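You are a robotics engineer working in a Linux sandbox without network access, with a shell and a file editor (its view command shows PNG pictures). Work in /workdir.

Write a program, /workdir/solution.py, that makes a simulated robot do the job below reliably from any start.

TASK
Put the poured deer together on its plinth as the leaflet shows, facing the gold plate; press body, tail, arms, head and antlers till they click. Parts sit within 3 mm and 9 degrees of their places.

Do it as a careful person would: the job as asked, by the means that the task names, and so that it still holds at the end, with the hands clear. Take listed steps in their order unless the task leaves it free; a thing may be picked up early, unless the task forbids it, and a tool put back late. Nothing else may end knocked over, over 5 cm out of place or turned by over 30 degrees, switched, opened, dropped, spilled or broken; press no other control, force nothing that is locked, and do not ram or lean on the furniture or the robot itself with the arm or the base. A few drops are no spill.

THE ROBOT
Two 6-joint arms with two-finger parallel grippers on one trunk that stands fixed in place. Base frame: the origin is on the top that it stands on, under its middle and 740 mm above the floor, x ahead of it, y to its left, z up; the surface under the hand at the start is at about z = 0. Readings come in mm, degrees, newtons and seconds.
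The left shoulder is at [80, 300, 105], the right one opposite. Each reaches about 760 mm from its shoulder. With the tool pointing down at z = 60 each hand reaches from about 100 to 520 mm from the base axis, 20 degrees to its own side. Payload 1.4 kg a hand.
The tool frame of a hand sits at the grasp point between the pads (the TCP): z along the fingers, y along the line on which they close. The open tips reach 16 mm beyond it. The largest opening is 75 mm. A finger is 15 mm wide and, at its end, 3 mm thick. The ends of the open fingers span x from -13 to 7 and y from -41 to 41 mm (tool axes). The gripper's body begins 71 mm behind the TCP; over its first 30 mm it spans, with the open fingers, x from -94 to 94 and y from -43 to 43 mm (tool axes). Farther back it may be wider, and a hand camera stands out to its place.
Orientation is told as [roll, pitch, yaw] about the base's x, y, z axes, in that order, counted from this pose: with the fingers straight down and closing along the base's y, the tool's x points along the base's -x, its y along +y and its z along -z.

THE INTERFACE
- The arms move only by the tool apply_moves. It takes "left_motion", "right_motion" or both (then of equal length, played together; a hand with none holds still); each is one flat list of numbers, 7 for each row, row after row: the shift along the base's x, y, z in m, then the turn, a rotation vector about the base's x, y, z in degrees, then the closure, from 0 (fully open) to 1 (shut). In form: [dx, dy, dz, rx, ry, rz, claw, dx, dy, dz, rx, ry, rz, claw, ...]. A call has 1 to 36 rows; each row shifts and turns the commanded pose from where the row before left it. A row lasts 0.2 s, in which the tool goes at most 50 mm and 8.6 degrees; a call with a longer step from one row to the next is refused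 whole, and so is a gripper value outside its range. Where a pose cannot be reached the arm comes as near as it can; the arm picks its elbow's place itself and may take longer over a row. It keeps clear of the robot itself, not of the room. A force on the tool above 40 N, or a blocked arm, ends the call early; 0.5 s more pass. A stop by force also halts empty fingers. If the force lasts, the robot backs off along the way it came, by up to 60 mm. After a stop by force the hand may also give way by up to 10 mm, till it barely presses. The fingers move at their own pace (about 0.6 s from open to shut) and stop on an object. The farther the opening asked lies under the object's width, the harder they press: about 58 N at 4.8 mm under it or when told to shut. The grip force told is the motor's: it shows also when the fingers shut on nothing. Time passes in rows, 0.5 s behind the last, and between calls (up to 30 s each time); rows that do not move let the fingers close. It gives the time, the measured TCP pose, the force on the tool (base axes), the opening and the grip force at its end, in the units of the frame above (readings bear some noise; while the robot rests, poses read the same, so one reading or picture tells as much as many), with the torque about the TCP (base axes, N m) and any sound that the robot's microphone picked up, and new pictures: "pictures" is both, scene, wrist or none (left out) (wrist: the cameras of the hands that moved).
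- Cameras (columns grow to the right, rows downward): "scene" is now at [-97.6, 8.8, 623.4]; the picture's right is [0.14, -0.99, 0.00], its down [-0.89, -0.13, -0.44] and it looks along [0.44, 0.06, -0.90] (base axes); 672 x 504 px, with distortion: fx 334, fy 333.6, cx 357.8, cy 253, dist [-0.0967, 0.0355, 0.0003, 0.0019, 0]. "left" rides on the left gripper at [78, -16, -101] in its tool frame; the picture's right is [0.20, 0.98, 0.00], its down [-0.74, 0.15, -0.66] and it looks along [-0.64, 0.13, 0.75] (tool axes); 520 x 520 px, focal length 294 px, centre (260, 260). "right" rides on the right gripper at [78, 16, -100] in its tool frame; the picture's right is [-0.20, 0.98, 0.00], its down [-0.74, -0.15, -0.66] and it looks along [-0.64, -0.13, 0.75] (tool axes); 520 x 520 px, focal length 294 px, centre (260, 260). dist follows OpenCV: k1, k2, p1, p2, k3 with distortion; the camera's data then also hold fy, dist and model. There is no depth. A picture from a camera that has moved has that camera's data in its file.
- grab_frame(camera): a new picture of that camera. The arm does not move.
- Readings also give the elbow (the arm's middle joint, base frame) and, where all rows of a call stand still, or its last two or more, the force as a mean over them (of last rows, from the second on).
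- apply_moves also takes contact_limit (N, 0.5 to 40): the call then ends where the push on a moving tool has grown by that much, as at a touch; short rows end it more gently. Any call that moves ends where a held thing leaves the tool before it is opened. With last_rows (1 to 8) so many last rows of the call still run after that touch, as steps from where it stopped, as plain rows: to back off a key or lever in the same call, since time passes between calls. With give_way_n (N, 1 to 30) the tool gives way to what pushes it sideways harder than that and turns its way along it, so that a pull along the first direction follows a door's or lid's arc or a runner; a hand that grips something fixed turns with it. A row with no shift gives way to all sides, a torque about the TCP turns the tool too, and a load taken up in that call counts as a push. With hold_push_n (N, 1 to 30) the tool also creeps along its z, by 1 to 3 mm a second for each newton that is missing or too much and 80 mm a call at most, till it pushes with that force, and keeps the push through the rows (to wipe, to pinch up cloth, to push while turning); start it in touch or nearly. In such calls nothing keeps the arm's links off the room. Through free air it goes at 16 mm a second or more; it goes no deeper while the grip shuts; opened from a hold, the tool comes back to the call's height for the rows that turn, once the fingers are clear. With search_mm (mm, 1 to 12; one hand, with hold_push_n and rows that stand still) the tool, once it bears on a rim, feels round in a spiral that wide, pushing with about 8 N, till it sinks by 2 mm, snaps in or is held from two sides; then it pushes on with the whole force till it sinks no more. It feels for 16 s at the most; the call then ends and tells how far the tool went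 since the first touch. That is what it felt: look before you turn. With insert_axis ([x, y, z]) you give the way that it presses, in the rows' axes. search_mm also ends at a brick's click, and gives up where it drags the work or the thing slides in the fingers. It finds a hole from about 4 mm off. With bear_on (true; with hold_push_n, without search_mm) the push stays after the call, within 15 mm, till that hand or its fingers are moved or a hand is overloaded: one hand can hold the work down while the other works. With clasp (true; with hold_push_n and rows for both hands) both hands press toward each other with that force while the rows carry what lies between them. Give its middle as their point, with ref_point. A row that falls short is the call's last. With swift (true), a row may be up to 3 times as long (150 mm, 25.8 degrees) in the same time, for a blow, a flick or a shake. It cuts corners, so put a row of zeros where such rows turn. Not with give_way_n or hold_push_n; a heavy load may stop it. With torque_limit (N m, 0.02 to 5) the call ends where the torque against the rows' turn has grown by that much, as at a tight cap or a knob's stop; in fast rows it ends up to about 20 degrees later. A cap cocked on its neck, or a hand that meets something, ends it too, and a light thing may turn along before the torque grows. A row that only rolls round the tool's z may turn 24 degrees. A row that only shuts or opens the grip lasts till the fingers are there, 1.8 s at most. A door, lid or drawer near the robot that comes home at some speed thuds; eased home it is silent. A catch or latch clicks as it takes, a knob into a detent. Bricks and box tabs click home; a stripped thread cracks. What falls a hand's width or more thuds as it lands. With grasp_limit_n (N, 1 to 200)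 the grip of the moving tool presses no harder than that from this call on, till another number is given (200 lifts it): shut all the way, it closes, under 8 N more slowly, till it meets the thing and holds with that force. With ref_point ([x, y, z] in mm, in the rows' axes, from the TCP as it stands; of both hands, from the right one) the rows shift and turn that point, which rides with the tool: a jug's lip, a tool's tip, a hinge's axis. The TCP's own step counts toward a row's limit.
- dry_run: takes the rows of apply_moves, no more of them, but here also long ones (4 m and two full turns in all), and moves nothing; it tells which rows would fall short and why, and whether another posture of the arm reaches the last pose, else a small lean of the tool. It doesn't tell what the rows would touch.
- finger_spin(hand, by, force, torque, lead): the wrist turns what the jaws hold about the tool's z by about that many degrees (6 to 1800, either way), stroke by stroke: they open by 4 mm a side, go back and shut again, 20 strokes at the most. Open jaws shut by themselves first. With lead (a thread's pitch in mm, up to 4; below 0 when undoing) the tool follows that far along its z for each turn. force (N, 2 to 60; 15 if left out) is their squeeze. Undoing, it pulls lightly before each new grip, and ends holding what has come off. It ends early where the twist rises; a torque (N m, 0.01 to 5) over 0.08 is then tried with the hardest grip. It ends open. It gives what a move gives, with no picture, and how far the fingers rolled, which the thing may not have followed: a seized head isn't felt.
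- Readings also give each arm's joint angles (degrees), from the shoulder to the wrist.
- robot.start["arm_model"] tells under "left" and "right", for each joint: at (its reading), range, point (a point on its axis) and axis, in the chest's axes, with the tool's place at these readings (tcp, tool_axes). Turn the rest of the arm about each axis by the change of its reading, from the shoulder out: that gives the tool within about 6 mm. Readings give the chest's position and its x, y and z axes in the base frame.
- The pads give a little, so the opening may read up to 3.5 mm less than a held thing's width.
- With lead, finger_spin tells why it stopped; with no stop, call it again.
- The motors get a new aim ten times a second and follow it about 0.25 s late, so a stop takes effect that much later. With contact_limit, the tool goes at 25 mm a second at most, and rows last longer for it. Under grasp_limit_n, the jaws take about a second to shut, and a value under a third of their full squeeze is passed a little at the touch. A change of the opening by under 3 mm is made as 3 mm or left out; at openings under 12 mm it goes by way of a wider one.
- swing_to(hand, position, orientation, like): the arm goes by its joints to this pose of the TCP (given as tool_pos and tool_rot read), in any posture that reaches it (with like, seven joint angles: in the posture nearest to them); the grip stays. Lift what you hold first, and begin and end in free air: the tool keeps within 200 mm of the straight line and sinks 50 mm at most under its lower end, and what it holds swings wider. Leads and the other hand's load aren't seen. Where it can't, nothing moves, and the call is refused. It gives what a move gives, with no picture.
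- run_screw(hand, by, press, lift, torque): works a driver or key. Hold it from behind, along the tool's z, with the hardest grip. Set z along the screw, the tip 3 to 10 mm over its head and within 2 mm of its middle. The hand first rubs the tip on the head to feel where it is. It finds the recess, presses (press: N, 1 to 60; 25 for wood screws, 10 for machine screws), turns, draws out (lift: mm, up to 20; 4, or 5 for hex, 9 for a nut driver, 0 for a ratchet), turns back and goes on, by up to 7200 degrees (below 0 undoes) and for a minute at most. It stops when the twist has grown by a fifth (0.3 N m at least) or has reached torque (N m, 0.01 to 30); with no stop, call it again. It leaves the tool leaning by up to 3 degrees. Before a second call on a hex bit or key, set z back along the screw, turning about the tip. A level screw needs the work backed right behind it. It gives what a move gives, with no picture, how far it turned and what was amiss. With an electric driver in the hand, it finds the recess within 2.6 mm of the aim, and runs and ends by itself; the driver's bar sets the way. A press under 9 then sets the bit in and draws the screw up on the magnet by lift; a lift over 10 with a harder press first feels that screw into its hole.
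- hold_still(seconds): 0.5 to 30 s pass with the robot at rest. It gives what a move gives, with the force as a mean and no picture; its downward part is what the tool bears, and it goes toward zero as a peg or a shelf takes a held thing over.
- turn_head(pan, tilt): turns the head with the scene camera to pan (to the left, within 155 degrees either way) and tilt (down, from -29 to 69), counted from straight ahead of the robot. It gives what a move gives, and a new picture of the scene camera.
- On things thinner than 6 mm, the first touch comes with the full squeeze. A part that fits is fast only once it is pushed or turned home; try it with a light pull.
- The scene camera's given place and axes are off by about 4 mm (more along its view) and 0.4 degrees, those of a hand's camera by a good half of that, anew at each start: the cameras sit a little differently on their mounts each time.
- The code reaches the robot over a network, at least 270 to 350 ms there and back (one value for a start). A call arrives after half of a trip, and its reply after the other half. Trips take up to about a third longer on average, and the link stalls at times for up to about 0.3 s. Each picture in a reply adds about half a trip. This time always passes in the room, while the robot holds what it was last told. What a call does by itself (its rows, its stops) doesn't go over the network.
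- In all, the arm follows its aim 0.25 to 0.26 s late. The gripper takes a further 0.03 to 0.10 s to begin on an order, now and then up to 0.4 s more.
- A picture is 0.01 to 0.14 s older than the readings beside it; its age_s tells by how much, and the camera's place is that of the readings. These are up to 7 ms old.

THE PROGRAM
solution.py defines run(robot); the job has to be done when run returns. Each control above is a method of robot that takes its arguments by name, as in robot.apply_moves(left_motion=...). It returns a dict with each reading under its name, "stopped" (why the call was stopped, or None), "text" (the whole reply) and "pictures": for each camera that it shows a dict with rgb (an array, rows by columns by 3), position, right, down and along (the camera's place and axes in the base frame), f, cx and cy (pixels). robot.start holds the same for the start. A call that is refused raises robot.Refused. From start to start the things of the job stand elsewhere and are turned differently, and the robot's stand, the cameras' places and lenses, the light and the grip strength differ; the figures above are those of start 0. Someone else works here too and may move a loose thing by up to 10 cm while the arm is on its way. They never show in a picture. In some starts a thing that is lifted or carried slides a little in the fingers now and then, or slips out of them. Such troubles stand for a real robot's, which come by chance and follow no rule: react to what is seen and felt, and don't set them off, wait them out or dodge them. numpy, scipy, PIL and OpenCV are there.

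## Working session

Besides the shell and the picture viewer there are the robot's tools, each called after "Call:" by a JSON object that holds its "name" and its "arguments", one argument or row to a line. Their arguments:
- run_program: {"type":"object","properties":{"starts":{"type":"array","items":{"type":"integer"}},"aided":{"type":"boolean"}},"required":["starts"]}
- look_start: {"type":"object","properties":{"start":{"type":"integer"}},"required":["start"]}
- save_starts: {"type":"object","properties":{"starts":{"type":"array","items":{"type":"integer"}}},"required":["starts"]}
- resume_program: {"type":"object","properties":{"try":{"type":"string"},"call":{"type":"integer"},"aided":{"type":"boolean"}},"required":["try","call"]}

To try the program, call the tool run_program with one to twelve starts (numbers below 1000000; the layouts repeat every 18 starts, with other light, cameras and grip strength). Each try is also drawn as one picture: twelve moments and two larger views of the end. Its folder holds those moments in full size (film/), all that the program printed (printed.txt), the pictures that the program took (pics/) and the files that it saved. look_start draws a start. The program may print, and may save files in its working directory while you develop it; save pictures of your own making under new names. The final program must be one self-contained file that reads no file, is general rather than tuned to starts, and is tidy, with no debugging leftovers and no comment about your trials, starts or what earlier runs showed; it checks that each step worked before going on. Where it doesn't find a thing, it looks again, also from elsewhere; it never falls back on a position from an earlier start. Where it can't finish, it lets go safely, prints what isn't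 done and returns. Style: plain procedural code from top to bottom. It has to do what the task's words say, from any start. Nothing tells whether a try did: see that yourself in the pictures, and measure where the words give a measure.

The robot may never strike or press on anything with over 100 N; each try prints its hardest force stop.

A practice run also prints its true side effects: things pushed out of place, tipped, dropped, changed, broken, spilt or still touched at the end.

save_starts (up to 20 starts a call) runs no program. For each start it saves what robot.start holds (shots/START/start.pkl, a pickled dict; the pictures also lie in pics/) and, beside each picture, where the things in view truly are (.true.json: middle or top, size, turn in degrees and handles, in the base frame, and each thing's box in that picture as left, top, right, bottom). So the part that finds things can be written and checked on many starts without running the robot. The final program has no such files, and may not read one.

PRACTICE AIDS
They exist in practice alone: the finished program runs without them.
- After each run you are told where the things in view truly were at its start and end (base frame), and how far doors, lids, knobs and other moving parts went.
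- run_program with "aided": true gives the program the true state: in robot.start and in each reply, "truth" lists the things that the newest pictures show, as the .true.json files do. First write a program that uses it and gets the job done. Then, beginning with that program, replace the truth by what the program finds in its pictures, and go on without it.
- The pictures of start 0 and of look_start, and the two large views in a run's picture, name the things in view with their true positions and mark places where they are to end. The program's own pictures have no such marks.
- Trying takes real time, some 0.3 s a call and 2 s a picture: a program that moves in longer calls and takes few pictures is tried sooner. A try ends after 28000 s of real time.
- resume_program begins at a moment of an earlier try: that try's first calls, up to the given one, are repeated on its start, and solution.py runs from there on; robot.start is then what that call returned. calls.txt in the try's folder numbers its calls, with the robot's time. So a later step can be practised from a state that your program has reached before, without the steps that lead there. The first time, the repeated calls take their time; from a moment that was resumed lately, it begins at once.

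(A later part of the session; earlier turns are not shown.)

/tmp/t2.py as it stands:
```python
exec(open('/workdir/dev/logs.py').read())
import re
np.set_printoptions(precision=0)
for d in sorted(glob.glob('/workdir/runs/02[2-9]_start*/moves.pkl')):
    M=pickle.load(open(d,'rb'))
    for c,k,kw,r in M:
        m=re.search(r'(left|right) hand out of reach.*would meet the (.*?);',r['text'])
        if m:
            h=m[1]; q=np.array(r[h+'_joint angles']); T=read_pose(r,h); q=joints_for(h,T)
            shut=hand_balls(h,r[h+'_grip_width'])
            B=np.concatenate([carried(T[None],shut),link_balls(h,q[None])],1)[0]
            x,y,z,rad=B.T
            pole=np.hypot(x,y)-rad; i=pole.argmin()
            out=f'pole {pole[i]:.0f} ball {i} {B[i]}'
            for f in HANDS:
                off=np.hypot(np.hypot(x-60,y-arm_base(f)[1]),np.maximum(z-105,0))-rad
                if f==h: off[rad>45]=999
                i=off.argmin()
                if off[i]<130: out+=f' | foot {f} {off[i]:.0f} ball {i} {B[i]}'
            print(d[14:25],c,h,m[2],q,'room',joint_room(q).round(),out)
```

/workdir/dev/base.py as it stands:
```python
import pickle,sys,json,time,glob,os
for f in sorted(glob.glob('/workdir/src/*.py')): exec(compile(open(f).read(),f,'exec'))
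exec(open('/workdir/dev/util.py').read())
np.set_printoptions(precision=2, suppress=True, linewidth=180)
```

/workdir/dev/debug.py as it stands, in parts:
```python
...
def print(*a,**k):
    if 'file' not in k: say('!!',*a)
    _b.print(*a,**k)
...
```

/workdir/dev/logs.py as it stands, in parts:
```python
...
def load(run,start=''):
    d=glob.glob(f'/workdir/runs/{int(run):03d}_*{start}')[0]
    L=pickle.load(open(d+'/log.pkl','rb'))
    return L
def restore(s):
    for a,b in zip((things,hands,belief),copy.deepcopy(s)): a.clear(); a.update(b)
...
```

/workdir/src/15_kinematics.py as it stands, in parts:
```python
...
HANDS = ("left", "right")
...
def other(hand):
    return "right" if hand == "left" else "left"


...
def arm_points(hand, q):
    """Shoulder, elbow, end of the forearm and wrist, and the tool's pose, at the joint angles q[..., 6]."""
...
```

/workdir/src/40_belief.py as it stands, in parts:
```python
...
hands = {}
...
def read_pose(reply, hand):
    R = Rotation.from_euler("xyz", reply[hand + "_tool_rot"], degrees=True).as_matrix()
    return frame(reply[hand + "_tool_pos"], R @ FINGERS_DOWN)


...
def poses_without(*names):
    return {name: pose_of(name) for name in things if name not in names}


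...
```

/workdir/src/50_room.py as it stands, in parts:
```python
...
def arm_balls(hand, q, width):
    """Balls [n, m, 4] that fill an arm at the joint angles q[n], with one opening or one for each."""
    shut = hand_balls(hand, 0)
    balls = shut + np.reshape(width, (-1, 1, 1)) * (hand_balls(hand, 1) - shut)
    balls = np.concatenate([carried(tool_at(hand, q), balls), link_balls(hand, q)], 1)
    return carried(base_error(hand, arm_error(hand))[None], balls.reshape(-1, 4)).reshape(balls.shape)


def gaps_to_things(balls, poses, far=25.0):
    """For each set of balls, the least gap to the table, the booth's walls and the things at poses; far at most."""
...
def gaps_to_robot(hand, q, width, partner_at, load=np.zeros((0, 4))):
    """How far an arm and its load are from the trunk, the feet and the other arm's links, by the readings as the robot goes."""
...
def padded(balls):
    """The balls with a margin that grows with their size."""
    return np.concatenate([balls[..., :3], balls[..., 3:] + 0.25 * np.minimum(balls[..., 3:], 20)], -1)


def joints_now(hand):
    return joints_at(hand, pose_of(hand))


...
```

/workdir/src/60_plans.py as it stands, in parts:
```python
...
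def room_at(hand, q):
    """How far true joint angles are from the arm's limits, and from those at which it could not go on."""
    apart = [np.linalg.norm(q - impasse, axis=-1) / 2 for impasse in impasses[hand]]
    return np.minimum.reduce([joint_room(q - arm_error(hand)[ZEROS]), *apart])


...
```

```bash
cd /workdir && awk '/plan collar/{f=1} /plan head/{f=0} f' runs/038_start239/out.txt | cut -c1-210 | head -70
```

```text
[302] plan collar left to None 14.7 pad [ 0. -4.  9.] tilt 37 37 21s
[305] look l left:86 coll:100 head:87
[307] look l left:60 coll:99
[310] grip collar [ 0.6 -0.1 -0.3  0.1  0.1  0.1] 37.8 36.8
[312] look l coll:95
[312] plan collar left to None 10.1 pad [-1. -4.  8.] tilt 37 36 3s
[314] look l plin:100 head:92 coll:61 grar:75
[314] look l plin:100 head:92 coll:64 grar:75
[314] held collar 0.64 moved [ -2.6   0.5   0.5  -1.  -19.    2.6]
[315]   ~ the left forearm leant on something, up to 27 N
[316]   ~ the left forearm leant on something, up to 26 N
[316] look l plin:100 head:87 coll:93
[316] !! collar: the collar has slid too far in the fingers
[317]   ~ the left forearm leant on something, up to 22 N
[318]   ~ the left forearm leant on something, up to 22 N
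[319]   ~ the left forearm leant on something, up to 21 N
[324] look r grar:92 right:89 plin:92 body:88 orar:94 sele:94 tail:93
[325] look l coll:94
[325] plan collar left to right 14.7 pad [-2. -5. 11.] tilt 91  22s
[330] look lr coll:74 blan:88 rack:67 right:90 head:89 body:69 plin:96 grar:96 tail:100
[330] look lr coll:95 blan:92 rack:66 right:91 head:88 body:67 plin:100 grar:92 tail:100
[333]   ~ right hand out of reach, approached as far as the arm can: row 3 (row 3: joint 6 at its end (1 is at the shoulder); short by 7.0 mm and 0.0 degrees)
[334] !! collar: the right arm can't go on
[343] look r grar:92 right:89 plin:94 body:85 orar:94 sele:98 tail:98
[344] look l coll:95
[344] plan collar left to right 14.9 pad [-3. -5. 11.] tilt 90  23s
[349] look lr coll:85 right:92
[349] held collar 0.85 moved [ 0.8 -0.1  0.1  3.2  9.4 -0.4]
[351] look lr coll:84 right:91
[355] look lr coll:84 right:91
[362] grip collar [-0.6  0.4  0.4 -0.   0.1  0.2] 31.5 32.2
[365] look lr coll:90 left:68
[365] plan collar right to left 8.1 pad [-0. -0.  4.] tilt 64  4s
[370] look lr coll:86
[373] look lr coll:76 left:49
[373] look lr coll:78 left:47
[373] held collar 0.78 moved [ 0.3 -0.2 -1.  -1.9  1.4 -1.4]
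[377] grip collar [ 0.   0.3  0.5 -0.3  0.1 -0.4] 39.8 39.1
[380] look lr coll:81 right:88
[380] look lr coll:83 right:88
[380] plan collar left to body 2.5 pad [ 1. -4.  9.] tilt 89 6 1s
[383] look l plin:98 grar:89 coll:94 body:97 tail:74 file:92
[389] look lr plin:98 grar:89 coll:88 body:92 file:100 tail:89 right:92 orar:100 head:86 sele:97 rack:63
[389] above [-0.3  0.3 25.9 -0.2 -0.2  0. ]
[392] down [-0.3  1.   0.8 -0.3 -0.1  0.1] F [-0.4, -0.7, 0.2]
[393] look lr plin:96 grar:88 body:86 coll:82 orar:98 file:97 tail:91 right:91 sele:97 head:81 rack:56
[396] look lr left:94 plin:97 grar:89 coll:94 body:85 orar:97 file:100 tail:93 right:91 head:82 sele:97 rack:65
[396] left collar on body [-0.3 -0.3  0.5  0.2 -0.9 -0.5]
```

```bash
cd /workdir && awk '/plan gold antler/{f=1} /plan blue antler/{f=0} f' runs/038_start233/out.txt | cut -c1-210 | grep -v "  lean" | head -50; cat src/70_moves.py
```

```text
[482] plan gold antler right to head 11.0 pad [ 9.  0. 32.] tilt 69 69 2s
[486] look r right:96 blan:96 goan:93 rack:96
[489] look r right:97 blan:97 goan:95 rack:95
[491] grip gold antler [-0.1 -0.2 -0.9 -0.1 -0.  -0.1] 8.0 7.0
[493] look r goan:97 blan:92 rack:95
[493] plan gold antler right to head 6.5 pad [ 9. -0. 31.] tilt 69 69 1s
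[495] look r head:87 goan:99
[496] !! gold antler: the right arm does not reach that far
[504] look l left:94 plin:95 head:94 body:90 grar:95 file:70 sele:70 orar:95 coll:92
[505] look r goan:65
[505] look r goan:71
[505] held gold antler 0.71 moved [ 0.5  0.2 -0.5 -0.7  3.1 -1. ]
[505] plan gold antler right to left 11.2 pad [10.  0. 31.] tilt 90  1s
[510] look lr coll:100 left:93 blan:100 goan:89 orar:100 rack:91 head:92
[512] look lr coll:92 left:95 blan:100 goan:83 rack:89 head:91 orar:100
[517] look lr coll:85 left:93 blan:100 goan:79 rack:87 head:85 orar:98
[517] look lr coll:85 left:93 blan:100 goan:82 rack:87 head:85 orar:98
[521] grip gold antler [ 0.5 -0.  -0.7 -0.  -0.   0.1] 13.9 12.8
[524] look lr right:77 blan:99 goan:88 rack:89 head:90 orar:100
[524] plan gold antler left to head 5.6 pad [-1. -0.  8.] tilt 58 44 0s
[527] look l grar:100 tail:92 head:86 goan:81 plin:97
[527] look l grar:100 tail:92 head:86 goan:89 plin:97
[535] look lr body:62 grar:69 tail:96 right:71 head:85 goan:88 plin:100 rack:97 orar:100
[537] look lr body:50 sele:100 tail:96 right:72 head:80 goan:87 plin:98 rack:98 orar:99
[537] above [ 0.   0.7 11.1  0.8  0.1 -0.1]
[539] down [-0.6 -0.4  2.1 -0.8 -0.4  0.3] F [0.1, -0.2, 0.6]
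[540] look lr body:64 sele:100 tail:100 head:80 goan:90 plin:96 rack:97 right:86 orar:99
[543] look lr body:64 sele:100 grar:89 tail:100 head:82 left:75 goan:86 plin:98 rack:98 right:84 orar:100
[543] left gold antler on head [ 0.3  0.2  1.6 -0.8 -0.2  0.2]
[543] plan gold antler left to PRESS 1.8 pad [ 4.  0. 14.] tilt 29  0s
[548] look l plin:100 head:89 left:95 goan:96 body:86 grar:88 tail:97 coll:89
[551] look l plin:100 head:89 left:93 goan:95 grar:74 body:78 tail:91 coll:84
[555] grip gold antler [-0.4  0.1  0.3  0.  -0.2 -0. ] 13.6 12.8
[558]   ~ heard: snap
[560] look l head:76 left:96 goan:91 grar:89 body:79 coll:83 tail:91
[563] look l left:95 head:85 goan:93 body:91 grar:100 plin:100 tail:96 coll:92
[563] left gold antler on head [ 0.1 -0.   0.2  0.3  0.3 -0.1]
# ---------------------------------------------------------------- moving

ROW_MM, ROW_DEGREES, MOST_ROWS, OPENING = 36, 7, 36, 75
REST = np.zeros(6)
ABOVE_ALL = 100


class Trouble(Exception):
    """A step did not work as it should."""


def row(hand, step):
    return [float(x) for x in (*np.divide(step[:3], 1000), *step[3:], hands[hand]["closure"])]


def motion(hand, steps):
    return {hand + "_motion": [x for step in steps for x in row(hand, step)]}


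def mark_fallen(name):
    """Guess that a part lies on the table under where it was."""
    x, y, _ = middle_of(name, pose_of(name))
    things[name].update(fallen=True, fell_from=pose_of(name))
    place_thing(name, None, standing(x, y) @ rest_pose(name, RESTS[kind_of(name)][0]), np.ones(6))


def play(robot, **order):
    """Play rows, and note what the robot then reads, has heard and still holds."""
    try:
        reply = robot.apply_moves(**order)
    except robot.Refused as refusal:
        raise Trouble(f"a move was refused: {refusal}") from None
    belief["clicks"] += "snap" in str(reply.get("heard"))
    for hand in HANDS:
        hands[hand]["read"], hands[hand]["width"] = read_pose(reply, hand), reply[hand + "_grip_width"]
    for hand in HANDS:
        name = held_by(hand)
        if name and hands[hand]["width"] < 1.5:
            mark_fallen(name)
            raise Trouble(f"the {name} has slipped out of the {hand} hand")
    return reply


def drive(robot, hand, steps, **options):
    """Play rows that each shift and turn the hand by one of the steps."""
    return play(robot, **motion(hand, steps), **options)


def steps_through(poses):
    return [difference(b, a) for a, b in zip(poses, poses[1:])]


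def steps_along(hand, q):
    """The steps from the hand's present pose through the true joint angles q[n]."""
    return steps_through([hands[hand]["read"]] + [reading_at(hand, angles) for angles in q])


def rows_played(reply, count):
    """How many of so many rows were played before one fell short."""
    short_row = re.search(r"out of reach\D*(\d+)", reply["text"])
    return int(short_row[1]) - 1 if short_row else count


def follow(robot, hand, q):
    """Move through the joint angles q[n] in free air. An arm that can't go on draws back a little the way it came."""
    way = [joints_now(hand), *q]
    for first in range(0, len(q), MOST_ROWS):
        stretch = q[first:first + MOST_ROWS]
        reply = drive(robot, hand, steps_along(hand, stretch))
        if reply["stopped"]:
            drive(robot, hand, [REST] * 3)
            raise Trouble(f"the {hand} arm stopped on its way: {reply['stopped']}")
        played = rows_played(reply, len(stretch))
        if played < len(stretch) and np.linalg.norm(difference(reading_at(hand, stretch[-1]), hands[hand]["read"])) > 4:
            impasses[hand].append(joints_now(hand))
            drive(robot, hand, steps_along(hand, way[first + played::-1][:4]))
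            raise Trouble(f"the {hand} arm can't go on")


def joint_line(hand, a, b, mm, degrees):
    """Joint angles from after a up to b, in even steps no longer than so many mm and degrees at the tool."""
    T = tool_at(hand, np.linspace(a, b, 9))
    shift = np.linalg.norm(np.diff(T[:, :3, 3], axis=0), axis=1).max()
    swing = Rotation.from_matrix(T[1:, :3, :3] @ T[:-1, :3, :3].transpose(0, 2, 1)).magnitude().max()
    return np.linspace(a, b, int(8 * max(shift / mm, np.degrees(swing) / degrees)) + 2)[1:]


def straight_line(hand, T, mm):
    """Joint angles that take the tool straight to T in steps no longer than mm."""
    start = pose_of(hand)
    way = difference(T, start)
    count = int(max(np.linalg.norm(way[:3]) / mm, np.linalg.norm(way[3:]) / min(mm / 2, ROW_DEGREES))) + 1
    q = joints_at(hand, np.array([nudged(start, way * i / count) for i in range(1, count + 1)]))
    if room_at(hand, q[-1]) < min(room_at(hand, joints_now(hand)), -6):
        raise Trouble(f"the {hand} arm does not reach that far")
    return q


def glide(robot, hand, T, mm=10):
    follow(robot, hand, straight_line(hand, T, mm))


def settle(robot, hand, T, within):
    """Bring the tool to T in spite of the joints' friction, asking less and less where they stick and slip."""
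    for attempt in range(12):
        miss = difference(T, pose_of(hand))
        if np.linalg.norm(miss * (1, 1, 0.5, 0.5, 0.5, 0.3)) < within * max(attempt / 3, 1):
            break
        glide(robot, hand, nudged(pose_of(hand), max(1 - attempt / 10, 0.6) * miss), 5)


def set_opening(robot, hand, width):
    closure = float(np.clip(1 - width / OPENING, 0, 1))
    if closure != hands[hand]["closure"]:
        hands[hand]["closure"] = closure
        return drive(robot, hand, [REST])


def way_through(hand, nodes, margin, high):
    """The shortest way from the first node to the second that keeps the margin (mm) wherever its ends allow it, or None.

    A high way also keeps the fingers above all that someone may have pushed under them, but for a steep rise and descent.
    """
    width = hands[hand]["width"]
    gaps, room, tips = free_gaps(hand, nodes, width), room_at(hand, nodes), tool_at(hand, nodes[:2]) @ FINGERTIPS
    usable = (room > min(room[:2].min() - 0.5, margin / 3)) & (gaps > min(gaps[:2].min() + 2, margin))
    usable[:2] = True
    nodes, gaps, room = nodes[usable], gaps[usable], room[usable]
    lengths = np.linalg.norm((nodes[:, None] - nodes[None]) * (1, 1, 1, 0.6, 0.6, 0.3), axis=-1) + 8

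    def too_low(q):
        tip = tool_at(hand, q) @ FINGERTIPS
        floor = (tips[:, 2] + np.linalg.norm(tip[:, None, :2] - tips[:, :2], axis=-1) - 25).min(1)
        return high & (tip[:, 2] < np.minimum(floor, ABOVE_ALL))

    lengths[too_low(nodes)] = np.inf
    clear = set()
    for _ in range(150):
        before = dijkstra(lengths, indices=0, return_predecessors=True)[1]
        if before[1] < 0:
            break
        way = [1]
        while way[0]:
            way.insert(0, before[way[0]])
        for a, b in zip(way, way[1:]):
            if (a, b) not in clear:
                q = joint_line(hand, nodes[a], nodes[b], 7, 2.5)
                gone = np.arange(1, len(q) + 1)
                needed = np.minimum(np.minimum(gaps[a] + gone, gaps[b] + gone[::-1] - 1) - 1.5, margin)
                cramped = room_at(hand, q).min() < min(room[a], room[b], margin / 2) - 1
                if cramped or too_low(q).any() or (free_gaps(hand, q, width) < needed).any():
                    lengths[a, b] = lengths[b, a] = np.inf
                    break
                clear.add((a, b))
        else:
            return nodes[way]
    return None


def route(hand, goal):
    """The corners of a clear way in joint space from where the arm is to goal, or None."""
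    ends, chance = np.array([joints_now(hand), goal]), np.random.default_rng(0)
    nodes = [*ends, PARKED, *chance.uniform((-60, -40, 60, -10, 60, -60), (70, 20, 130, 75, 120, 60), (40, 6))]
    for q in ends:
        T = base_error(hand, arm_error(hand)) @ tool_at(hand, q)
        nodes += [joints_at(hand, raised(backed(T, back), up)) for back, up in ((0, 25), (0, 60), (0, 120), (25, 0), (60, 0), (50, 60))]
        nodes += [q + (0, -lift, bend, 0, 0, 0) for lift, bend in ((8, 0), (20, 0), (20, 15), (40, 25))]
    for margin, high, extra in ((12, not held_by(hand), 0), (12, False, 10), (5, False, 40)):
        nodes += [q + chance.normal(0, spread, 6) for q in ends for spread in np.linspace(3, 20, extra)]
        corners = way_through(hand, np.array(nodes), margin, high)
        if corners is not None:
            return corners
    return None


def travel(robot, hand, goal):
    """Take the arm to the joint angles goal on a way that is clear of everything."""
    if np.abs(goal - joints_now(hand)).max() < 1:
        return
    corners = route(hand, goal)
    if corners is None:
        raise Trouble(f"no clear way for the {hand} arm")
    rows = []
    for a, b in zip(corners, corners[1:]):
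        q = np.vstack([a, joint_line(hand, a, b, ROW_MM, ROW_DEGREES)])
        rows += [0.6 * q[0] + 0.4 * q[1], *(q[:-1] + q[1:])[1:] / 2, 0.2 * q[-2] + 0.8 * q[-1], q[-1]]
    follow(robot, hand, rows)


def open_in_the_clear(robot, hand, width):
    """Change the opening where the fingers can't catch anything by it."""
    widths = np.linspace(hands[hand]["width"], width, 6)
    spots = [joints_now(hand) - (0, lift, 0, 0, 0, 0) for lift in (0, 8, 16, 30)]
    clear = (q for q in spots if room_at(hand, q) > 0 and free_gaps(hand, np.tile(q, (6, 1)), widths).min() > 8)
    travel(robot, hand, next(clear, PARKED))
    set_opening(robot, hand, width)


def back_away(robot, hand):
    """Draw the fingers straight back until they are clear."""
    backs = np.arange(4, 80, 4)
    q = joints_at(hand, np.array([backed(pose_of(hand), back) for back in backs]))
    gaps = np.where(room_at(hand, q) > 0.5, free_gaps(hand, q, hands[hand]["width"]), -np.inf)
    possible = np.minimum.accumulate(np.where(backs > BACK_OFF, gaps, np.inf)) > 1
    best = np.argmax(np.where(possible, np.minimum(gaps, 13) + 100 * np.minimum(backs, BACK_OFF), -np.inf))
    glide(robot, hand, backed(pose_of(hand), backs[best]), 7)


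def park(robot, *arms):
    """Take arms out of the way, in an order in which they get past each other."""
    arms = [hand for hand in arms if np.abs(PARKED - joints_now(hand)).max() > 10]
    if len(arms) == 2 and route(arms[0], PARKED) is None:
        arms.reverse()
    for hand in arms:
        travel(robot, hand, PARKED)
```

```bash
cd /workdir && grep -h "  ~" runs/03[3-8]_*/out.txt | sed -E 's/^\[[0-9]+\] +~ //; s/[0-9]+(\.[0-9]+)?/N/g' | cut -c1-150 | sort | uniq -c | sort -rn | head -30; grep -l "leant\|struck\|bump" runs/*/out.txt
```

```text
    339 stopped in row N (left hand): touch
    300 heard: snap
    163 stopped in row N (right hand): touch
     13 heard: thud
     12 right hand out of reach, approached as far as the arm can: row N (row N: the arm would meet the other arm; short by N mm and N degrees)
     10 stopped in row N (left hand): the held thing left the tool; the commanded pose is now the measured one
      6 right hand out of reach, approached as far as the arm can: row N (row N: the arm would meet the robot's body; short by N mm and N degrees)
      5 the left forearm leant on something, up to N N
      4 heard: thud | stopped in row N (right hand): the held thing left the tool; the commanded pose is now the measured one
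      3 right hand out of reach, approached as far as the arm can: row N (row N: joint N at its end (N is at the shoulder); short by N mm and N degrees)
      3 left hand out of reach, approached as far as the arm can: row N (row N: the arm would meet the robot's body; short by N mm and N degrees)
      3 heard: thud | stopped in row N (left hand): the held thing left the tool; the commanded pose is now the measured one
      2 stopped in row N (right hand): the held thing left the tool; the commanded pose is now the measured one
      2 heard: snap | stopped in row N (left hand): the force on the tool passed its limit at N N (the readings are from after the stop); the commanded pose i
      1 stopped in row N (right hand): the arm was blocked; the commanded pose is now the measured one
      1 heard: snap | stopped in row N (right hand): the arm was blocked; the commanded pose is now the measured one
runs/038_start239/out.txt
```

```bash
cd /workdir && cat src/50_room.py src/15_kinematics.py; cat dev/t2.py
```

```text
# ---------------------------------------------------------------- keeping clear

BOOTH = (790, 670)
# Balls that fill the trunk's foot and the left arm's: x, y, z, radius.
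FEET = np.array([(16, 11, 32, 38), (4, 5, 80, 31), (55, 300, 75, 58)] + [
    (x, 300 + side * y, 44, 22) for x, y in ((35, 92), (61, 98), (81, 89), (88, 70), (88, 45)) for side in BOTH])
# Balls by which the robot keeps its right hand clear of itself: the same, and the share of the opening that adds to y.
GUARDS = np.array([(93, 31, -110, 0, 0), (83, 15, -107, 13, 0), (28, 7, -105, 12, 0), (-57, 0, -87, 39, 0), (-44, 0, -174, 29, 0)] + [
    (x, side * y, z, radius, side * share) for side in BOTH for x, y, z, radius, share in (
        (4, 2, 14, 1, 0.5), (-8, 2, 14, 1, 0.5), (-11, -3, -20, 18, 0.5), (-43, 7, -47, 18, 0.5), (-84, 14, -59, 11, 0.5),
        (-3, 11, -53, 14, 0.5), (-72, 24, -70, 22, 0))])


def distance_field(shape):
    """A grid of distances from a shape, below zero inside it."""
    step = max(2.0, np.ptp(shape["corners"], axis=0).max() / 70)
    low, high = shape["corners"].min(0) - 14, shape["corners"].max(0) + 14 + step
    grid = np.stack(np.meshgrid(*[np.arange(a, b, step) for a, b in zip(low, high)], indexing="ij"), -1).astype(np.float32)
    values = np.full(grid.shape[:3], np.inf, np.float32)
    for piece in shape["pieces"]:
        if piece["planes"] is not None:
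            planes = piece["planes"].astype(np.float32)
            for layer, points in zip(values, grid):
                np.minimum(layer, (points @ planes[:, :3].T + planes[:, 3]).max(-1), out=layer)
    return {"low": low, "high": grid[-1, -1, -1], "step": step, "values": values}


FIELDS = {name: distance_field(shape) for name, shape in {**SHAPES, "finger": FINGERS[1], "wrist": WRIST}.items()}


def distance_to(name, local):
    """How far points [n, 3] in a shape's own frame are from it."""
    field = FIELDS[name]
    inside = np.clip(local, field["low"], field["high"])
    near = map_coordinates(field["values"], ((inside - field["low"]) / field["step"]).T, order=1, mode="nearest")
    return np.where(near > 0, np.hypot(near, np.linalg.norm(local - inside, axis=1)), near)


def carried(T, balls):
    """Balls [m, 4] or [n, m, 4] as the poses T[n] place them."""
    centres = balls[..., :3] @ T[:, :3, :3].transpose(0, 2, 1) + T[:, None, :3, 3]
    return np.concatenate([centres, np.broadcast_to(balls[..., 3:], centres.shape[:2] + (1,))], -1)


def link_balls(hand, q):
    shoulder, elbow, forearm_end, wrist = np.moveaxis(arm_points(hand, q)[0], 1, 0)
    plane = about(2, -SIDE[hand] * q[:, 0])
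    forearm = plane @ about(1, q[:, 1] + q[:, 2])
    knuckle, motor = elbow - 60 * forearm[..., 0], wrist + 70 * (plane @ about(1, q[:, 1:4].sum(1) - 180))[..., 0]
    chain = [(shoulder + (elbow - shoulder) * t, radius) for t, radius in ((0.3, 48), (0.55, 46), (0.8, 52), (1, 55))]
    chain += [(knuckle, 55)] + [(elbow + forearm @ (-50, 35 * side, 22), 45) for side in BOTH]
    chain += [(knuckle + (forearm_end - knuckle) * t, 46) for t in (0.25, 0.5, 0.75, 1)] + [(motor, 31)]
    return np.stack([np.c_[centre, np.full(len(q), radius)] for centre, radius in chain], 1)


def arm_balls(hand, q, width):
    """Balls [n, m, 4] that fill an arm at the joint angles q[n], with one opening or one for each."""
    shut = hand_balls(hand, 0)
    balls = shut + np.reshape(width, (-1, 1, 1)) * (hand_balls(hand, 1) - shut)
    balls = np.concatenate([carried(tool_at(hand, q), balls), link_balls(hand, q)], 1)
    return carried(base_error(hand, arm_error(hand))[None], balls.reshape(-1, 4)).reshape(balls.shape)


def gaps_to_things(balls, poses, far=25.0):
    """For each set of balls, the least gap to the table, the booth's walls and the things at poses; far at most."""
    centres, radii = balls[..., :3].reshape(-1, 3), balls[..., 3].ravel()
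    gaps = np.minimum(np.minimum.reduce([centres[:, 2], BOOTH[0] - centres[:, 0], BOOTH[1] - np.abs(centres[:, 1])]) - radii, far)
    for name, pose in poses.items():
        corners = apply(pose, SHAPES[name]["corners"])
        low, high = corners.min(0) - far, corners.max(0) + far
        near = np.flatnonzero(centres[:, 2] - radii < high[2])
        near = near[((centres[near] + radii[near, None] > low) & (centres[near] - radii[near, None] < high)).all(1)]
        if len(near):
            gaps[near] = np.minimum(gaps[near], distance_to(name, apply(inverse(pose), centres[near])) - radii[near])
    return gaps.reshape(balls.shape[:2]).min(1)


def gaps_between(balls, others):
    """For each set of balls, the least gap to the other balls [n, k, 4] or [1, k, 4]."""
    return np.min([(np.linalg.norm(balls[..., :3] - ball[:, None, :3], axis=-1) - balls[..., 3] - ball[:, 3:]).min(1)
                   for ball in np.moveaxis(others, 1, 0)], axis=0)


def gaps_to_hand(balls, width):
    """For each set of balls, given in a tool's frame, the least gap to that hand."""
    x, y, z, radius = np.moveaxis(balls, -1, 0)
    beside = np.stack([x, np.abs(y) - np.reshape(width, (-1, 1)) / 2, z], -1)
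    gaps = np.minimum(distance_to("finger", beside.reshape(-1, 3)), distance_to("wrist", balls[..., :3].reshape(-1, 3)) - 6)
    return (gaps.reshape(x.shape) - radius).min(1)


def gaps_to_links(balls, hand, q):
    """For each set of balls, the least gap to an arm's links at the joint angles q[n] or q[1], less the robot's margin."""
    links = link_balls(hand, q)
    links[:, 4:, 3] += 14
    return np.minimum(gaps_between(balls, links), gaps_between(balls, np.array([[(*arm_base(hand), 62)]])))


def gaps_to_arm(balls, hand, q, width, links=True):
    """For each set of balls, the least gap to an arm, or to its hand alone, at the joint angles q[n] or q[1]."""
    T = base_error(hand, arm_error(hand)) @ tool_at(hand, q)
    gaps = gaps_to_hand(carried(np.linalg.inv(T), balls), width)
    return np.minimum(gaps, gaps_to_links(balls, hand, q)) if links else gaps


def gaps_to_robot(hand, q, width, partner_at, load=np.zeros((0, 4))):
    """How far an arm and its load are from the trunk, the feet and the other arm's links, by the readings as the robot goes."""
    q = q - arm_error(hand)[ZEROS]
    guards = (GUARDS[:, :4] + np.reshape(width, (-1, 1, 1)) * GUARDS[:, 4:] * (0, 1, 0, 0)) * (1, -SIDE[hand], 1, 1)
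    T = tool_at(hand, q)
    balls = np.concatenate([carried(T, guards), carried(T, load), link_balls(hand, q)[:, 3:]], 1)
    x, y, z, radius = np.moveaxis(balls, -1, 0)
    pole = np.hypot(x - 32 + z / 3, y) - 21
    plate = np.sqrt(sum(np.maximum(off, 0) ** 2 for off in (np.abs(x - 60) - 35, np.abs(np.abs(y) - 300) - 100, z - 20)))
    return np.minimum.reduce([(np.minimum(pole, plate) - radius).min(1), gaps_to_links(balls, other(hand), partner_at[None]),
                              gaps_between(np.stack([x, np.abs(y), z, radius], -1), FEET[None])])


def padded(balls):
    """The balls with a margin that grows with their size."""
    return np.concatenate([balls[..., :3], balls[..., 3:] + 0.25 * np.minimum(balls[..., 3:], 20)], -1)


def joints_now(hand):
    return joints_at(hand, pose_of(hand))


def balls_now(hand):
    return arm_balls(hand, joints_now(hand)[None], hands[hand]["width"])[0]


def held_by(hand):
    return next((name for name in things if things[name]["on"] == hand), None)


def free_gaps(hand, q, width):
    """At each of the joint angles q[n], the least gap between the arm with its load and all else, as things stand."""
    name, partner, load = held_by(hand), other(hand), np.zeros((0, 4))
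    if name:
        points = apply(things[name]["pose"], skin(name)[::max(len(skin(name)) // 150, 1)])
        load = np.c_[points, np.full(len(points), 0.5)]
    T = base_error(hand, arm_error(hand)) @ tool_at(hand, q)
    balls = np.concatenate([padded(arm_balls(hand, q, width)), carried(T, load)], 1)
    return np.minimum.reduce([gaps_to_things(balls, poses_without(name)),
                              0.6 * gaps_to_robot(hand, q, width, joints_now(partner), load[::3]),
                              gaps_to_arm(balls, partner, joints_now(partner)[None], hands[partner]["width"], links=False)])
# ---------------------------------------------------------------- the robot's arms

HANDS = ("left", "right")
SIDE = {"left": 1, "right": -1}
FINGERS_DOWN = np.diag([-1.0, 1.0, -1.0])
SHOULDER_OUT, UPPER_ARM, FOREARM, FOREARM_BEND, WRIST_LINK = 20.1, 264.0, 252.0, 13.73, 73.6
WRIST_IN_TOOL = np.array([-44.0, 0.0, -166.5])
JOINT_LOW = np.array([-100.0, -70, 26, -88, 22, -118])
JOINT_HIGH = np.array([125.0, 100, 163, 88, 158, 118])
JOINT_SPRINGS = np.radians([80, 80, 80, 10, 10, 10])  # N m for each degree that a joint lags behind its command
MOST_LAG = 15.5
PARKED = np.array([-20.0, -25, 85, 30, 115, -30])


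def other(hand):
    return "right" if hand == "left" else "left"


def arm_base(hand):
    return np.array([60.0, 300.0 * SIDE[hand], 105.0])


def about(axis, degrees):
    """Rotation matrices about x, y or z (0, 1, 2), for one angle or an array of them."""
    c, s = np.cos(np.radians(degrees)), np.sin(np.radians(degrees))
    R = np.zeros(np.shape(degrees) + (3, 3))
    i, j = (axis + 1) % 3, (axis + 2) % 3
    R[..., axis, axis], R[..., i, i], R[..., j, j], R[..., j, i], R[..., i, j] = 1, c, c, s, -s
    return R


def tool_axes(azimuth, tilt):
    """Fingers tilted from straight down toward the azimuth, with the camera on the side away from it."""
    return about(2, azimuth) @ about(1, -tilt) @ FINGERS_DOWN


def arm_points(hand, q):
    """Shoulder, elbow, end of the forearm and wrist, and the tool's pose, at the joint angles q[..., 6]."""
    q1, q2, q3, q4, q5, q6 = np.moveaxis(q, -1, 0)
    plane = about(2, -SIDE[hand] * q1)
    link = plane @ about(1, q2 + q3 + q4 - 180)
    shoulder = arm_base(hand) + SHOULDER_OUT * plane[..., 0]
    elbow = shoulder + UPPER_ARM * (plane @ about(1, q2))[..., 2]
    forearm_end = elbow + FOREARM * (plane @ about(1, q2 + q3 - FOREARM_BEND))[..., 2]
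    wrist = forearm_end - WRIST_LINK * link[..., 2]
    T = np.zeros(np.shape(q1) + (4, 4))
    T[..., :3, :3] = link @ about(0, SIDE[hand] * (q5 - 90)) @ about(2, SIDE[hand] * q6) @ FINGERS_DOWN
    T[..., :3, 3] = wrist - T[..., :3, :3] @ WRIST_IN_TOOL
    T[..., 3, 3] = 1
    return np.stack([shoulder, elbow, forearm_end, wrist], -2), T


def tool_at(hand, q):
    return arm_points(hand, q)[1]


def joints_for(hand, T):
    """The joint angles for the tool poses T[..., 4, 4]; poses out of reach get an elbow angle out of range."""
    wrist = T[..., :3, 3] + T[..., :3, :3] @ WRIST_IN_TOOL - arm_base(hand)
    swing = np.degrees(np.arctan2(wrist[..., 1], wrist[..., 0]))
    M = about(2, -swing) @ T[..., :3, :3] @ FINGERS_DOWN
    pitch = np.arctan2(M[..., 0, 2], M[..., 2, 2])
    sideways = -np.degrees(np.arcsin(np.clip(M[..., 1, 2], -1, 1)))
    roll = np.degrees(np.arctan2(M[..., 1, 0], M[..., 1, 1]))
    out = np.hypot(wrist[..., 0], wrist[..., 1]) - SHOULDER_OUT + WRIST_LINK * np.sin(pitch)
    high = wrist[..., 2] + WRIST_LINK * np.cos(pitch)
    cosine = (out ** 2 + high ** 2 - UPPER_ARM ** 2 - FOREARM ** 2) / (2 * UPPER_ARM * FOREARM)
    bend = np.arccos(np.clip(cosine, -1, 1))
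    q2 = np.degrees(np.arctan2(out, high) - np.arctan2(FOREARM * np.sin(bend), UPPER_ARM + FOREARM * np.cos(bend)))
    q3 = np.degrees(bend) + FOREARM_BEND - 100 * np.maximum(cosine - 1, 0)
    side = SIDE[hand]
    return np.stack([-side * swing, q2, q3, np.degrees(pitch) + 180 - q2 - q3, 90 + side * sideways, side * roll], -1)


def joint_room(q):
    """How far the joints are from their stops, from a straight elbow, and from folding the hand onto the upper arm."""
    points, T = arm_points("left", q)
    upper, camera = points[..., 1, :] - points[..., 0, :], T[..., :3, :] @ (83, -17, -109, 1) - points[..., 0, :]
    along = np.clip((camera * upper).sum(-1, keepdims=True) / UPPER_ARM ** 2, 0, 1)
    fold = q[..., 2] + q[..., 3] + 0.7 * np.maximum(q[..., 2] - 145, 0) + 0.25 * np.maximum(np.abs(q[..., 4] - 90) - 35, 0)
    folded = np.minimum(204 - fold, (np.linalg.norm(camera - along * upper, axis=-1) - 63) / 2)
    return np.minimum.reduce([np.minimum(q - JOINT_LOW, JOINT_HIGH - q).min(-1), (q[..., 2] - 22) / 2, folded])


def gravity_load(hand, q):
    """Roughly the torques (N m) that the arm's own weight puts on joints 2 to 5."""
    (shoulder, elbow, forearm_end, wrist), T = arm_points(hand, q)
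    masses = ((1.4, (shoulder + elbow) / 2), (1.0, (elbow + forearm_end) / 2), (0.8, wrist), (0.7, wrist + 90 * T[:3, 2]))
    across = about(2, -SIDE[hand] * q[0])[:, 1]
    axes = (across, across, across, SIDE[hand] * np.cross(across, unit(forearm_end - wrist)))
    return np.array([sum(0.0098 * m * np.cross(UP, at - joint) @ axes[i] for m, at in masses[i:])
                     for i, joint in enumerate((shoulder, elbow, forearm_end, wrist))])


def push_torques(hand, q, point):
    """The joints' torques (N m) for each newton with which the tool presses straight down at a point of its frame."""
    rows = np.stack([tool_at(hand, q + step)[..., 2, :] for step in np.vstack([np.zeros(6), 0.01 * np.eye(6)])])
    heights = (rows[..., :3] * point).sum(-1) + rows[..., 3]
    return np.moveaxis(heights[0] - heights[1:], 0, -1) / np.radians(0.01) / 1000


def hardest_push(hand, q, point):
    """The force (N) at which a joint lags too far behind its command, or that command meets its stop."""
    lag = push_torques(hand, q, point) / JOINT_SPRINGS
    allowed = np.minimum(np.where(lag > 0, JOINT_HIGH - q, q - JOINT_LOW), MOST_LAG)
    return (allowed / (np.abs(lag) + 1e-6)).min(-1)
exec(open('/workdir/dev/logs.py').read())
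run,st,a,b,h=sys.argv[1:6]; a=int(a); b=int(b)
L=load(run,st); M=pickle.load(open(glob.glob(f'/workdir/runs/{int(run):03d}_start{st}')[0]+'/moves.pkl','rb'))
for c,k,kw,r in M:
    if a<=c<=b and k=='apply_moves':
        restore([e for e in L if e['call']<=c][-1]['after'])
        for x in HANDS: hands[x]['read']=read_pose(r,x); hands[x]['width']=r[x+'_grip_width']
        q=joints_now(h)[None]; w=hands[h]['width']; B=padded(arm_balls(h,q,w))
        m=np.array(kw.get(h+'_motion',[0]*7)).reshape(-1,7)
        print(c,len(m),(m.sum(0)[:6]*(1000,1000,1000,1,1,1)).round(0),'q',np.round(r[h+'_joint angles'],0)[[0,1,3,4,5,6]],r[h+'_tool_pos'],'room %.0f'%room_at(h,q)[0],
          'gaps %.0f %.0f %.0f'%(gaps_to_things(B,poses_without(held_by(h)))[0],gaps_to_robot(h,q,w,joints_now(other(h)))[0],gaps_to_arm(B,other(h),joints_now(other(h))[None],hands[other(h)]['width'])[0]),r[h+'_force'],w)
```

```bash
cd /workdir && export OMP_NUM_THREADS=1 OPENBLAS_NUM_THREADS=1 && cat > dev/t38.py <<'E'
exec(open('/workdir/dev/logs.py').read())
d=sys.argv[1]; a,b=int(sys.argv[2]),int(sys.argv[3]); h=sys.argv[4]
S=pickle.load(open(d+'/scenes.pkl','rb')); M=pickle.load(open(d+'/moves.pkl','rb'))
print([s[0] for s in S])
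for c,k,kw,r in M:
    if a<=c<=b and k=='apply_moves':
        restore([s for s in S if s[0]<=c][-1][1])
        for x in HANDS: hands[x]['read']=read_pose(r,x); hands[x]['width']=r[x+'_grip_width']
        q=joints_now(h)[None]; w=hands[h]['width']; B=padded(arm_balls(h,q,w))
        m=np.array(kw.get(h+'_motion',[0]*7)).reshape(-1,7)
        each={n:round(gaps_to_things(B[:,-12:],{n:p},60)[0]) for n,p in poses_without().items()}
        print(c,len(m),(m.sum(0)[:6]*(1000,1000,1000,1,1,1)).round(0),'q',np.round(r[h+'_joint angles'],0)[[0,1,3,4,5,6]],r[h+'_tool_pos'],'elbow',r[h+'_elbow'],'room %.0f'%room_at(h,q)[0],
          'robot %.0f'%gaps_to_robot(h,q,w,joints_now(other(h)))[0],{k:v for k,v in each.items() if v<40},r[h+'_force'],w)
        if 'leant' in r['text']: print(arm_points(h,q[0])[0].round(0).tolist())
print({n:p[:3,3].round(0).tolist() for n,p in poses_without().items()})
E
python dev/t38.py runs/038_start239 303 323 left
```

```text
[3, 32, 46, 47, 82, 117, 145, 182, 247, 302, 322, 341, 397, 438, 472]
303 1 [0. 0. 0. 0. 0. 0.] q [ 33.   8.  93.  72.  71. -70.] [322.8, 113.7, 136.5] elbow [105.9, 271.0, 367.1] room 16 robot 185 {} [0.0, -0.1, 0.0] 44.9
304 30 [-133.  198.  -96.   16.   55.  104.] q [ -4.  19. 120.  78.  91.  -1.] [190.2, 312.0, 41.8] elbow [166.9, 306.9, 353.8] room 6 robot 68 {'head': 37} [0.1, 1.2, 0.1] 44.9
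305 1 [0. 0. 0. 0. 0. 0.] q [ -4.  19. 120.  78.  91.  -1.] [190.2, 312.0, 41.8] elbow [166.9, 306.9, 353.8] room 6 robot 68 {'head': 37} [-0.5, 0.4, 0.5] 44.9
306 5 [-17.  -2. -23.   0.   1.   0.] q [ -4.  20. 126.  72.  90.  -1.] [172.3, 309.0, 19.4] elbow [169.9, 306.9, 353.1] room 5 robot 58 {'head': 19} [0.1, -0.1, 0.8] 44.9
307 1 [0. 0. 0. 0. 0. 0.] q [ -4.  20. 126.  72.  91.  -1.] [172.3, 309.2, 19.3] elbow [171.0, 306.8, 353.1] room 5 robot 58 {'head': 19} [0.7, 0.1, -0.1] 44.9
308 1 [ 1. -0. -0.  0. -0.  0.] q [ -4.  20. 126.  72.  90.  -0.] [172.5, 308.9, 19.0] elbow [171.0, 306.8, 353.1] room 5 robot 58 {'head': 19} [-0.9, 0.6, 0.7] 44.9
309 1 [ 1.  0.  0. -0. -0. -0.] q [ -4.  20. 126.  71.  90.  -0.] [174.0, 309.0, 18.7] elbow [172.1, 307.0, 352.0] room 6 robot 59 {'head': 19} [0.3, 0.8, 0.5] 44.9
310 1 [0. 0. 0. 0. 0. 0.] q [ -4.  20. 126.  71.  90.  -0.] [174.5, 309.2, 18.8] elbow [172.1, 307.0, 352.0] room 6 robot 61 {'head': 20} [-0.9, -0.5, 0.4] 36.8
311 4 [ 0. -0. 17. -0.  0.  0.] q [ -4.  18. 125.  75.  90.  -0.] [175.3, 309.1, 34.0] elbow [163.2, 306.0, 356.0] room 5 robot 56 {'head': 27} [-0.2, 0.2, -1.2] 36.8
312 1 [0. 0. 0. 0. 0. 0.] q [ -4.  18. 125.  75.  90.  -0.] [175.3, 309.0, 34.0] elbow [163.2, 306.0, 356.0] room 5 robot 56 {'head': 27} [-0.3, 0.1, 0.0] 36.8
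313 26 [  28. -123.   32.   28.  -16.  -95.] q [ 62.  18. 114.  81. 108. -27.] [201.6, 186.2, 68.3] elbow [107.1, 211.9, 357.0] room 8 robot 77 {'body': 24, 'orange arm': 29} [-0.1, 0.2, -0.1] 36.8
314 1 [0. 0. 0. 0. 0. 0.] q [ 62.  18. 114.  81. 108. -27.] [201.9, 186.4, 68.3] elbow [107.1, 213.0, 357.0] room 8 robot 77 {'body': 24, 'orange arm': 28} [0.1, 0.0, 1.0] 36.8
315 5 [ -0.  -6. -41.  19.  -0.   2.] q [ 63.  36. 106.  91. 112. -17.] [203.9, 180.7, 60.2] elbow [139.8, 143.9, 318.0] room -2 robot 79 {'leaflet': 23, 'rack': -15, 'plinth': 23, 'body': 23, 'head': 23, 'first leg': 23, 'collar': 23, 'orange arm': 23, 'green arm': 23, 'second leg': 23, 'gold antler': 15, 'blue antler': 23, 'tail': 23} [-0.6, 1.4, 3.8] 36.8
[[69.0, 282.0, 105.0], [142.0, 141.0, 316.0], [231.0, -33.0, 157.0], [204.0, 19.0, 113.0]]
316 1 [0. 0. 0. 0. 0. 0.] q [ 63.  36. 106.  91. 112. -17.] [204.1, 180.5, 60.1] elbow [140.1, 143.0, 318.0] room -2 robot 80 {'leaflet': 23, 'rack': -15, 'plinth': 23, 'body': 23, 'head': 23, 'first leg': 23, 'collar': 23, 'orange arm': 23, 'green arm': 23, 'second leg': 23, 'gold antler': 15, 'blue antler': 23, 'tail': 23} [-0.8, 2.1, 4.0] 36.8
[[69.0, 282.0, 105.0], [142.0, 141.0, 316.0], [231.0, -33.0, 157.0], [205.0, 19.0, 113.0]]
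317 3 [0. 0. 0. 0. 0. 0.] q [ 63.  36. 105.  91. 112. -17.] [204.4, 180.0, 59.7] elbow [140.1, 143.0, 318.0] room -2 robot 80 {'leaflet': 23, 'rack': -15, 'plinth': 23, 'body': 23, 'head': 23, 'first leg': 23, 'collar': 23, 'orange arm': 22, 'green arm': 23, 'second leg': 23, 'gold antler': 15, 'blue antler': 23, 'tail': 23} [-0.3, 1.8, 3.6] 36.8
[[69.0, 282.0, 105.0], [142.0, 141.0, 316.0], [232.0, -33.0, 158.0], [205.0, 19.0, 113.0]]
318 1 [0 0 0 0 0 0] q [ 63.  36. 105.  90. 112. -17.] [204.5, 179.6, 59.2] elbow [140.1, 143.0, 318.0] room -2 robot 80 {'leaflet': 23, 'rack': -15, 'plinth': 23, 'body': 23, 'head': 23, 'first leg': 23, 'collar': 23, 'orange arm': 23, 'green arm': 23, 'second leg': 23, 'gold antler': 14, 'blue antler': 23, 'tail': 23} [-0.4, 2.6, 4.9] 36.8
[[69.0, 282.0, 105.0], [142.0, 141.0, 316.0], [231.0, -34.0, 158.0], [205.0, 19.0, 113.0]]
319 36 [106. 310. 428. -94. -75.  99.] q [-19. -30.  96.  24. 118. -34.] [309.5, 490.2, 451.5] elbow [-45.0, 264.1, 333.9] room 37 robot 167 {} [-0.3, 0.8, 0.6] 36.8
[[79.0, 306.0, 105.0], [-42.0, 265.0, 336.0], [148.0, 330.0, 487.0], [218.0, 354.0, 485.0]]
320 1 [-4.  3. 38.  0. -2.  0.] q [-20. -26.  85.  29. 118. -34.] [305.2, 494.1, 490.4] elbow [-28.2, 267.9, 343.0] room 31 robot 170 {} [0.1, 0.5, -1.6] 36.8
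321 1 [0 0 0 0 0 0] q [-20. -26.  84.  29. 118. -34.] [305.6, 494.1, 490.5] elbow [-28.2, 267.9, 343.0] room 31 robot 170 {} [-0.6, -0.7, -1.5] 36.8
323 1 [0 0 0 0 0 0] q [-20. -26.  84.  29. 118. -34.] [305.5, 494.1, 490.7] elbow [-28.2, 267.9, 343.0] room 31 robot 170 {} [0.0, -0.3, -0.5] 36.8
{'leaflet': [608.0, 124.0, 0.0], 'rack': [237.0, -127.0, -0.0], 'plinth': [309.0, 68.0, 0.0], 'body': [309.0, 68.0, 50.0], 'head': [328.0, 249.0, -0.0], 'first leg': [312.0, 85.0, 14.0], 'collar': [326.0, 506.0, 490.0], 'orange arm': [305.0, 44.0, 100.0], 'green arm': [313.0, 92.0, 100.0], 'second leg': [306.0, 51.0, 14.0], 'gold antler': [222.0, -88.0, 44.0], 'blue antler': [267.0, -206.0, 44.0], 'tail': [339.0, 63.0, 67.0]}
```

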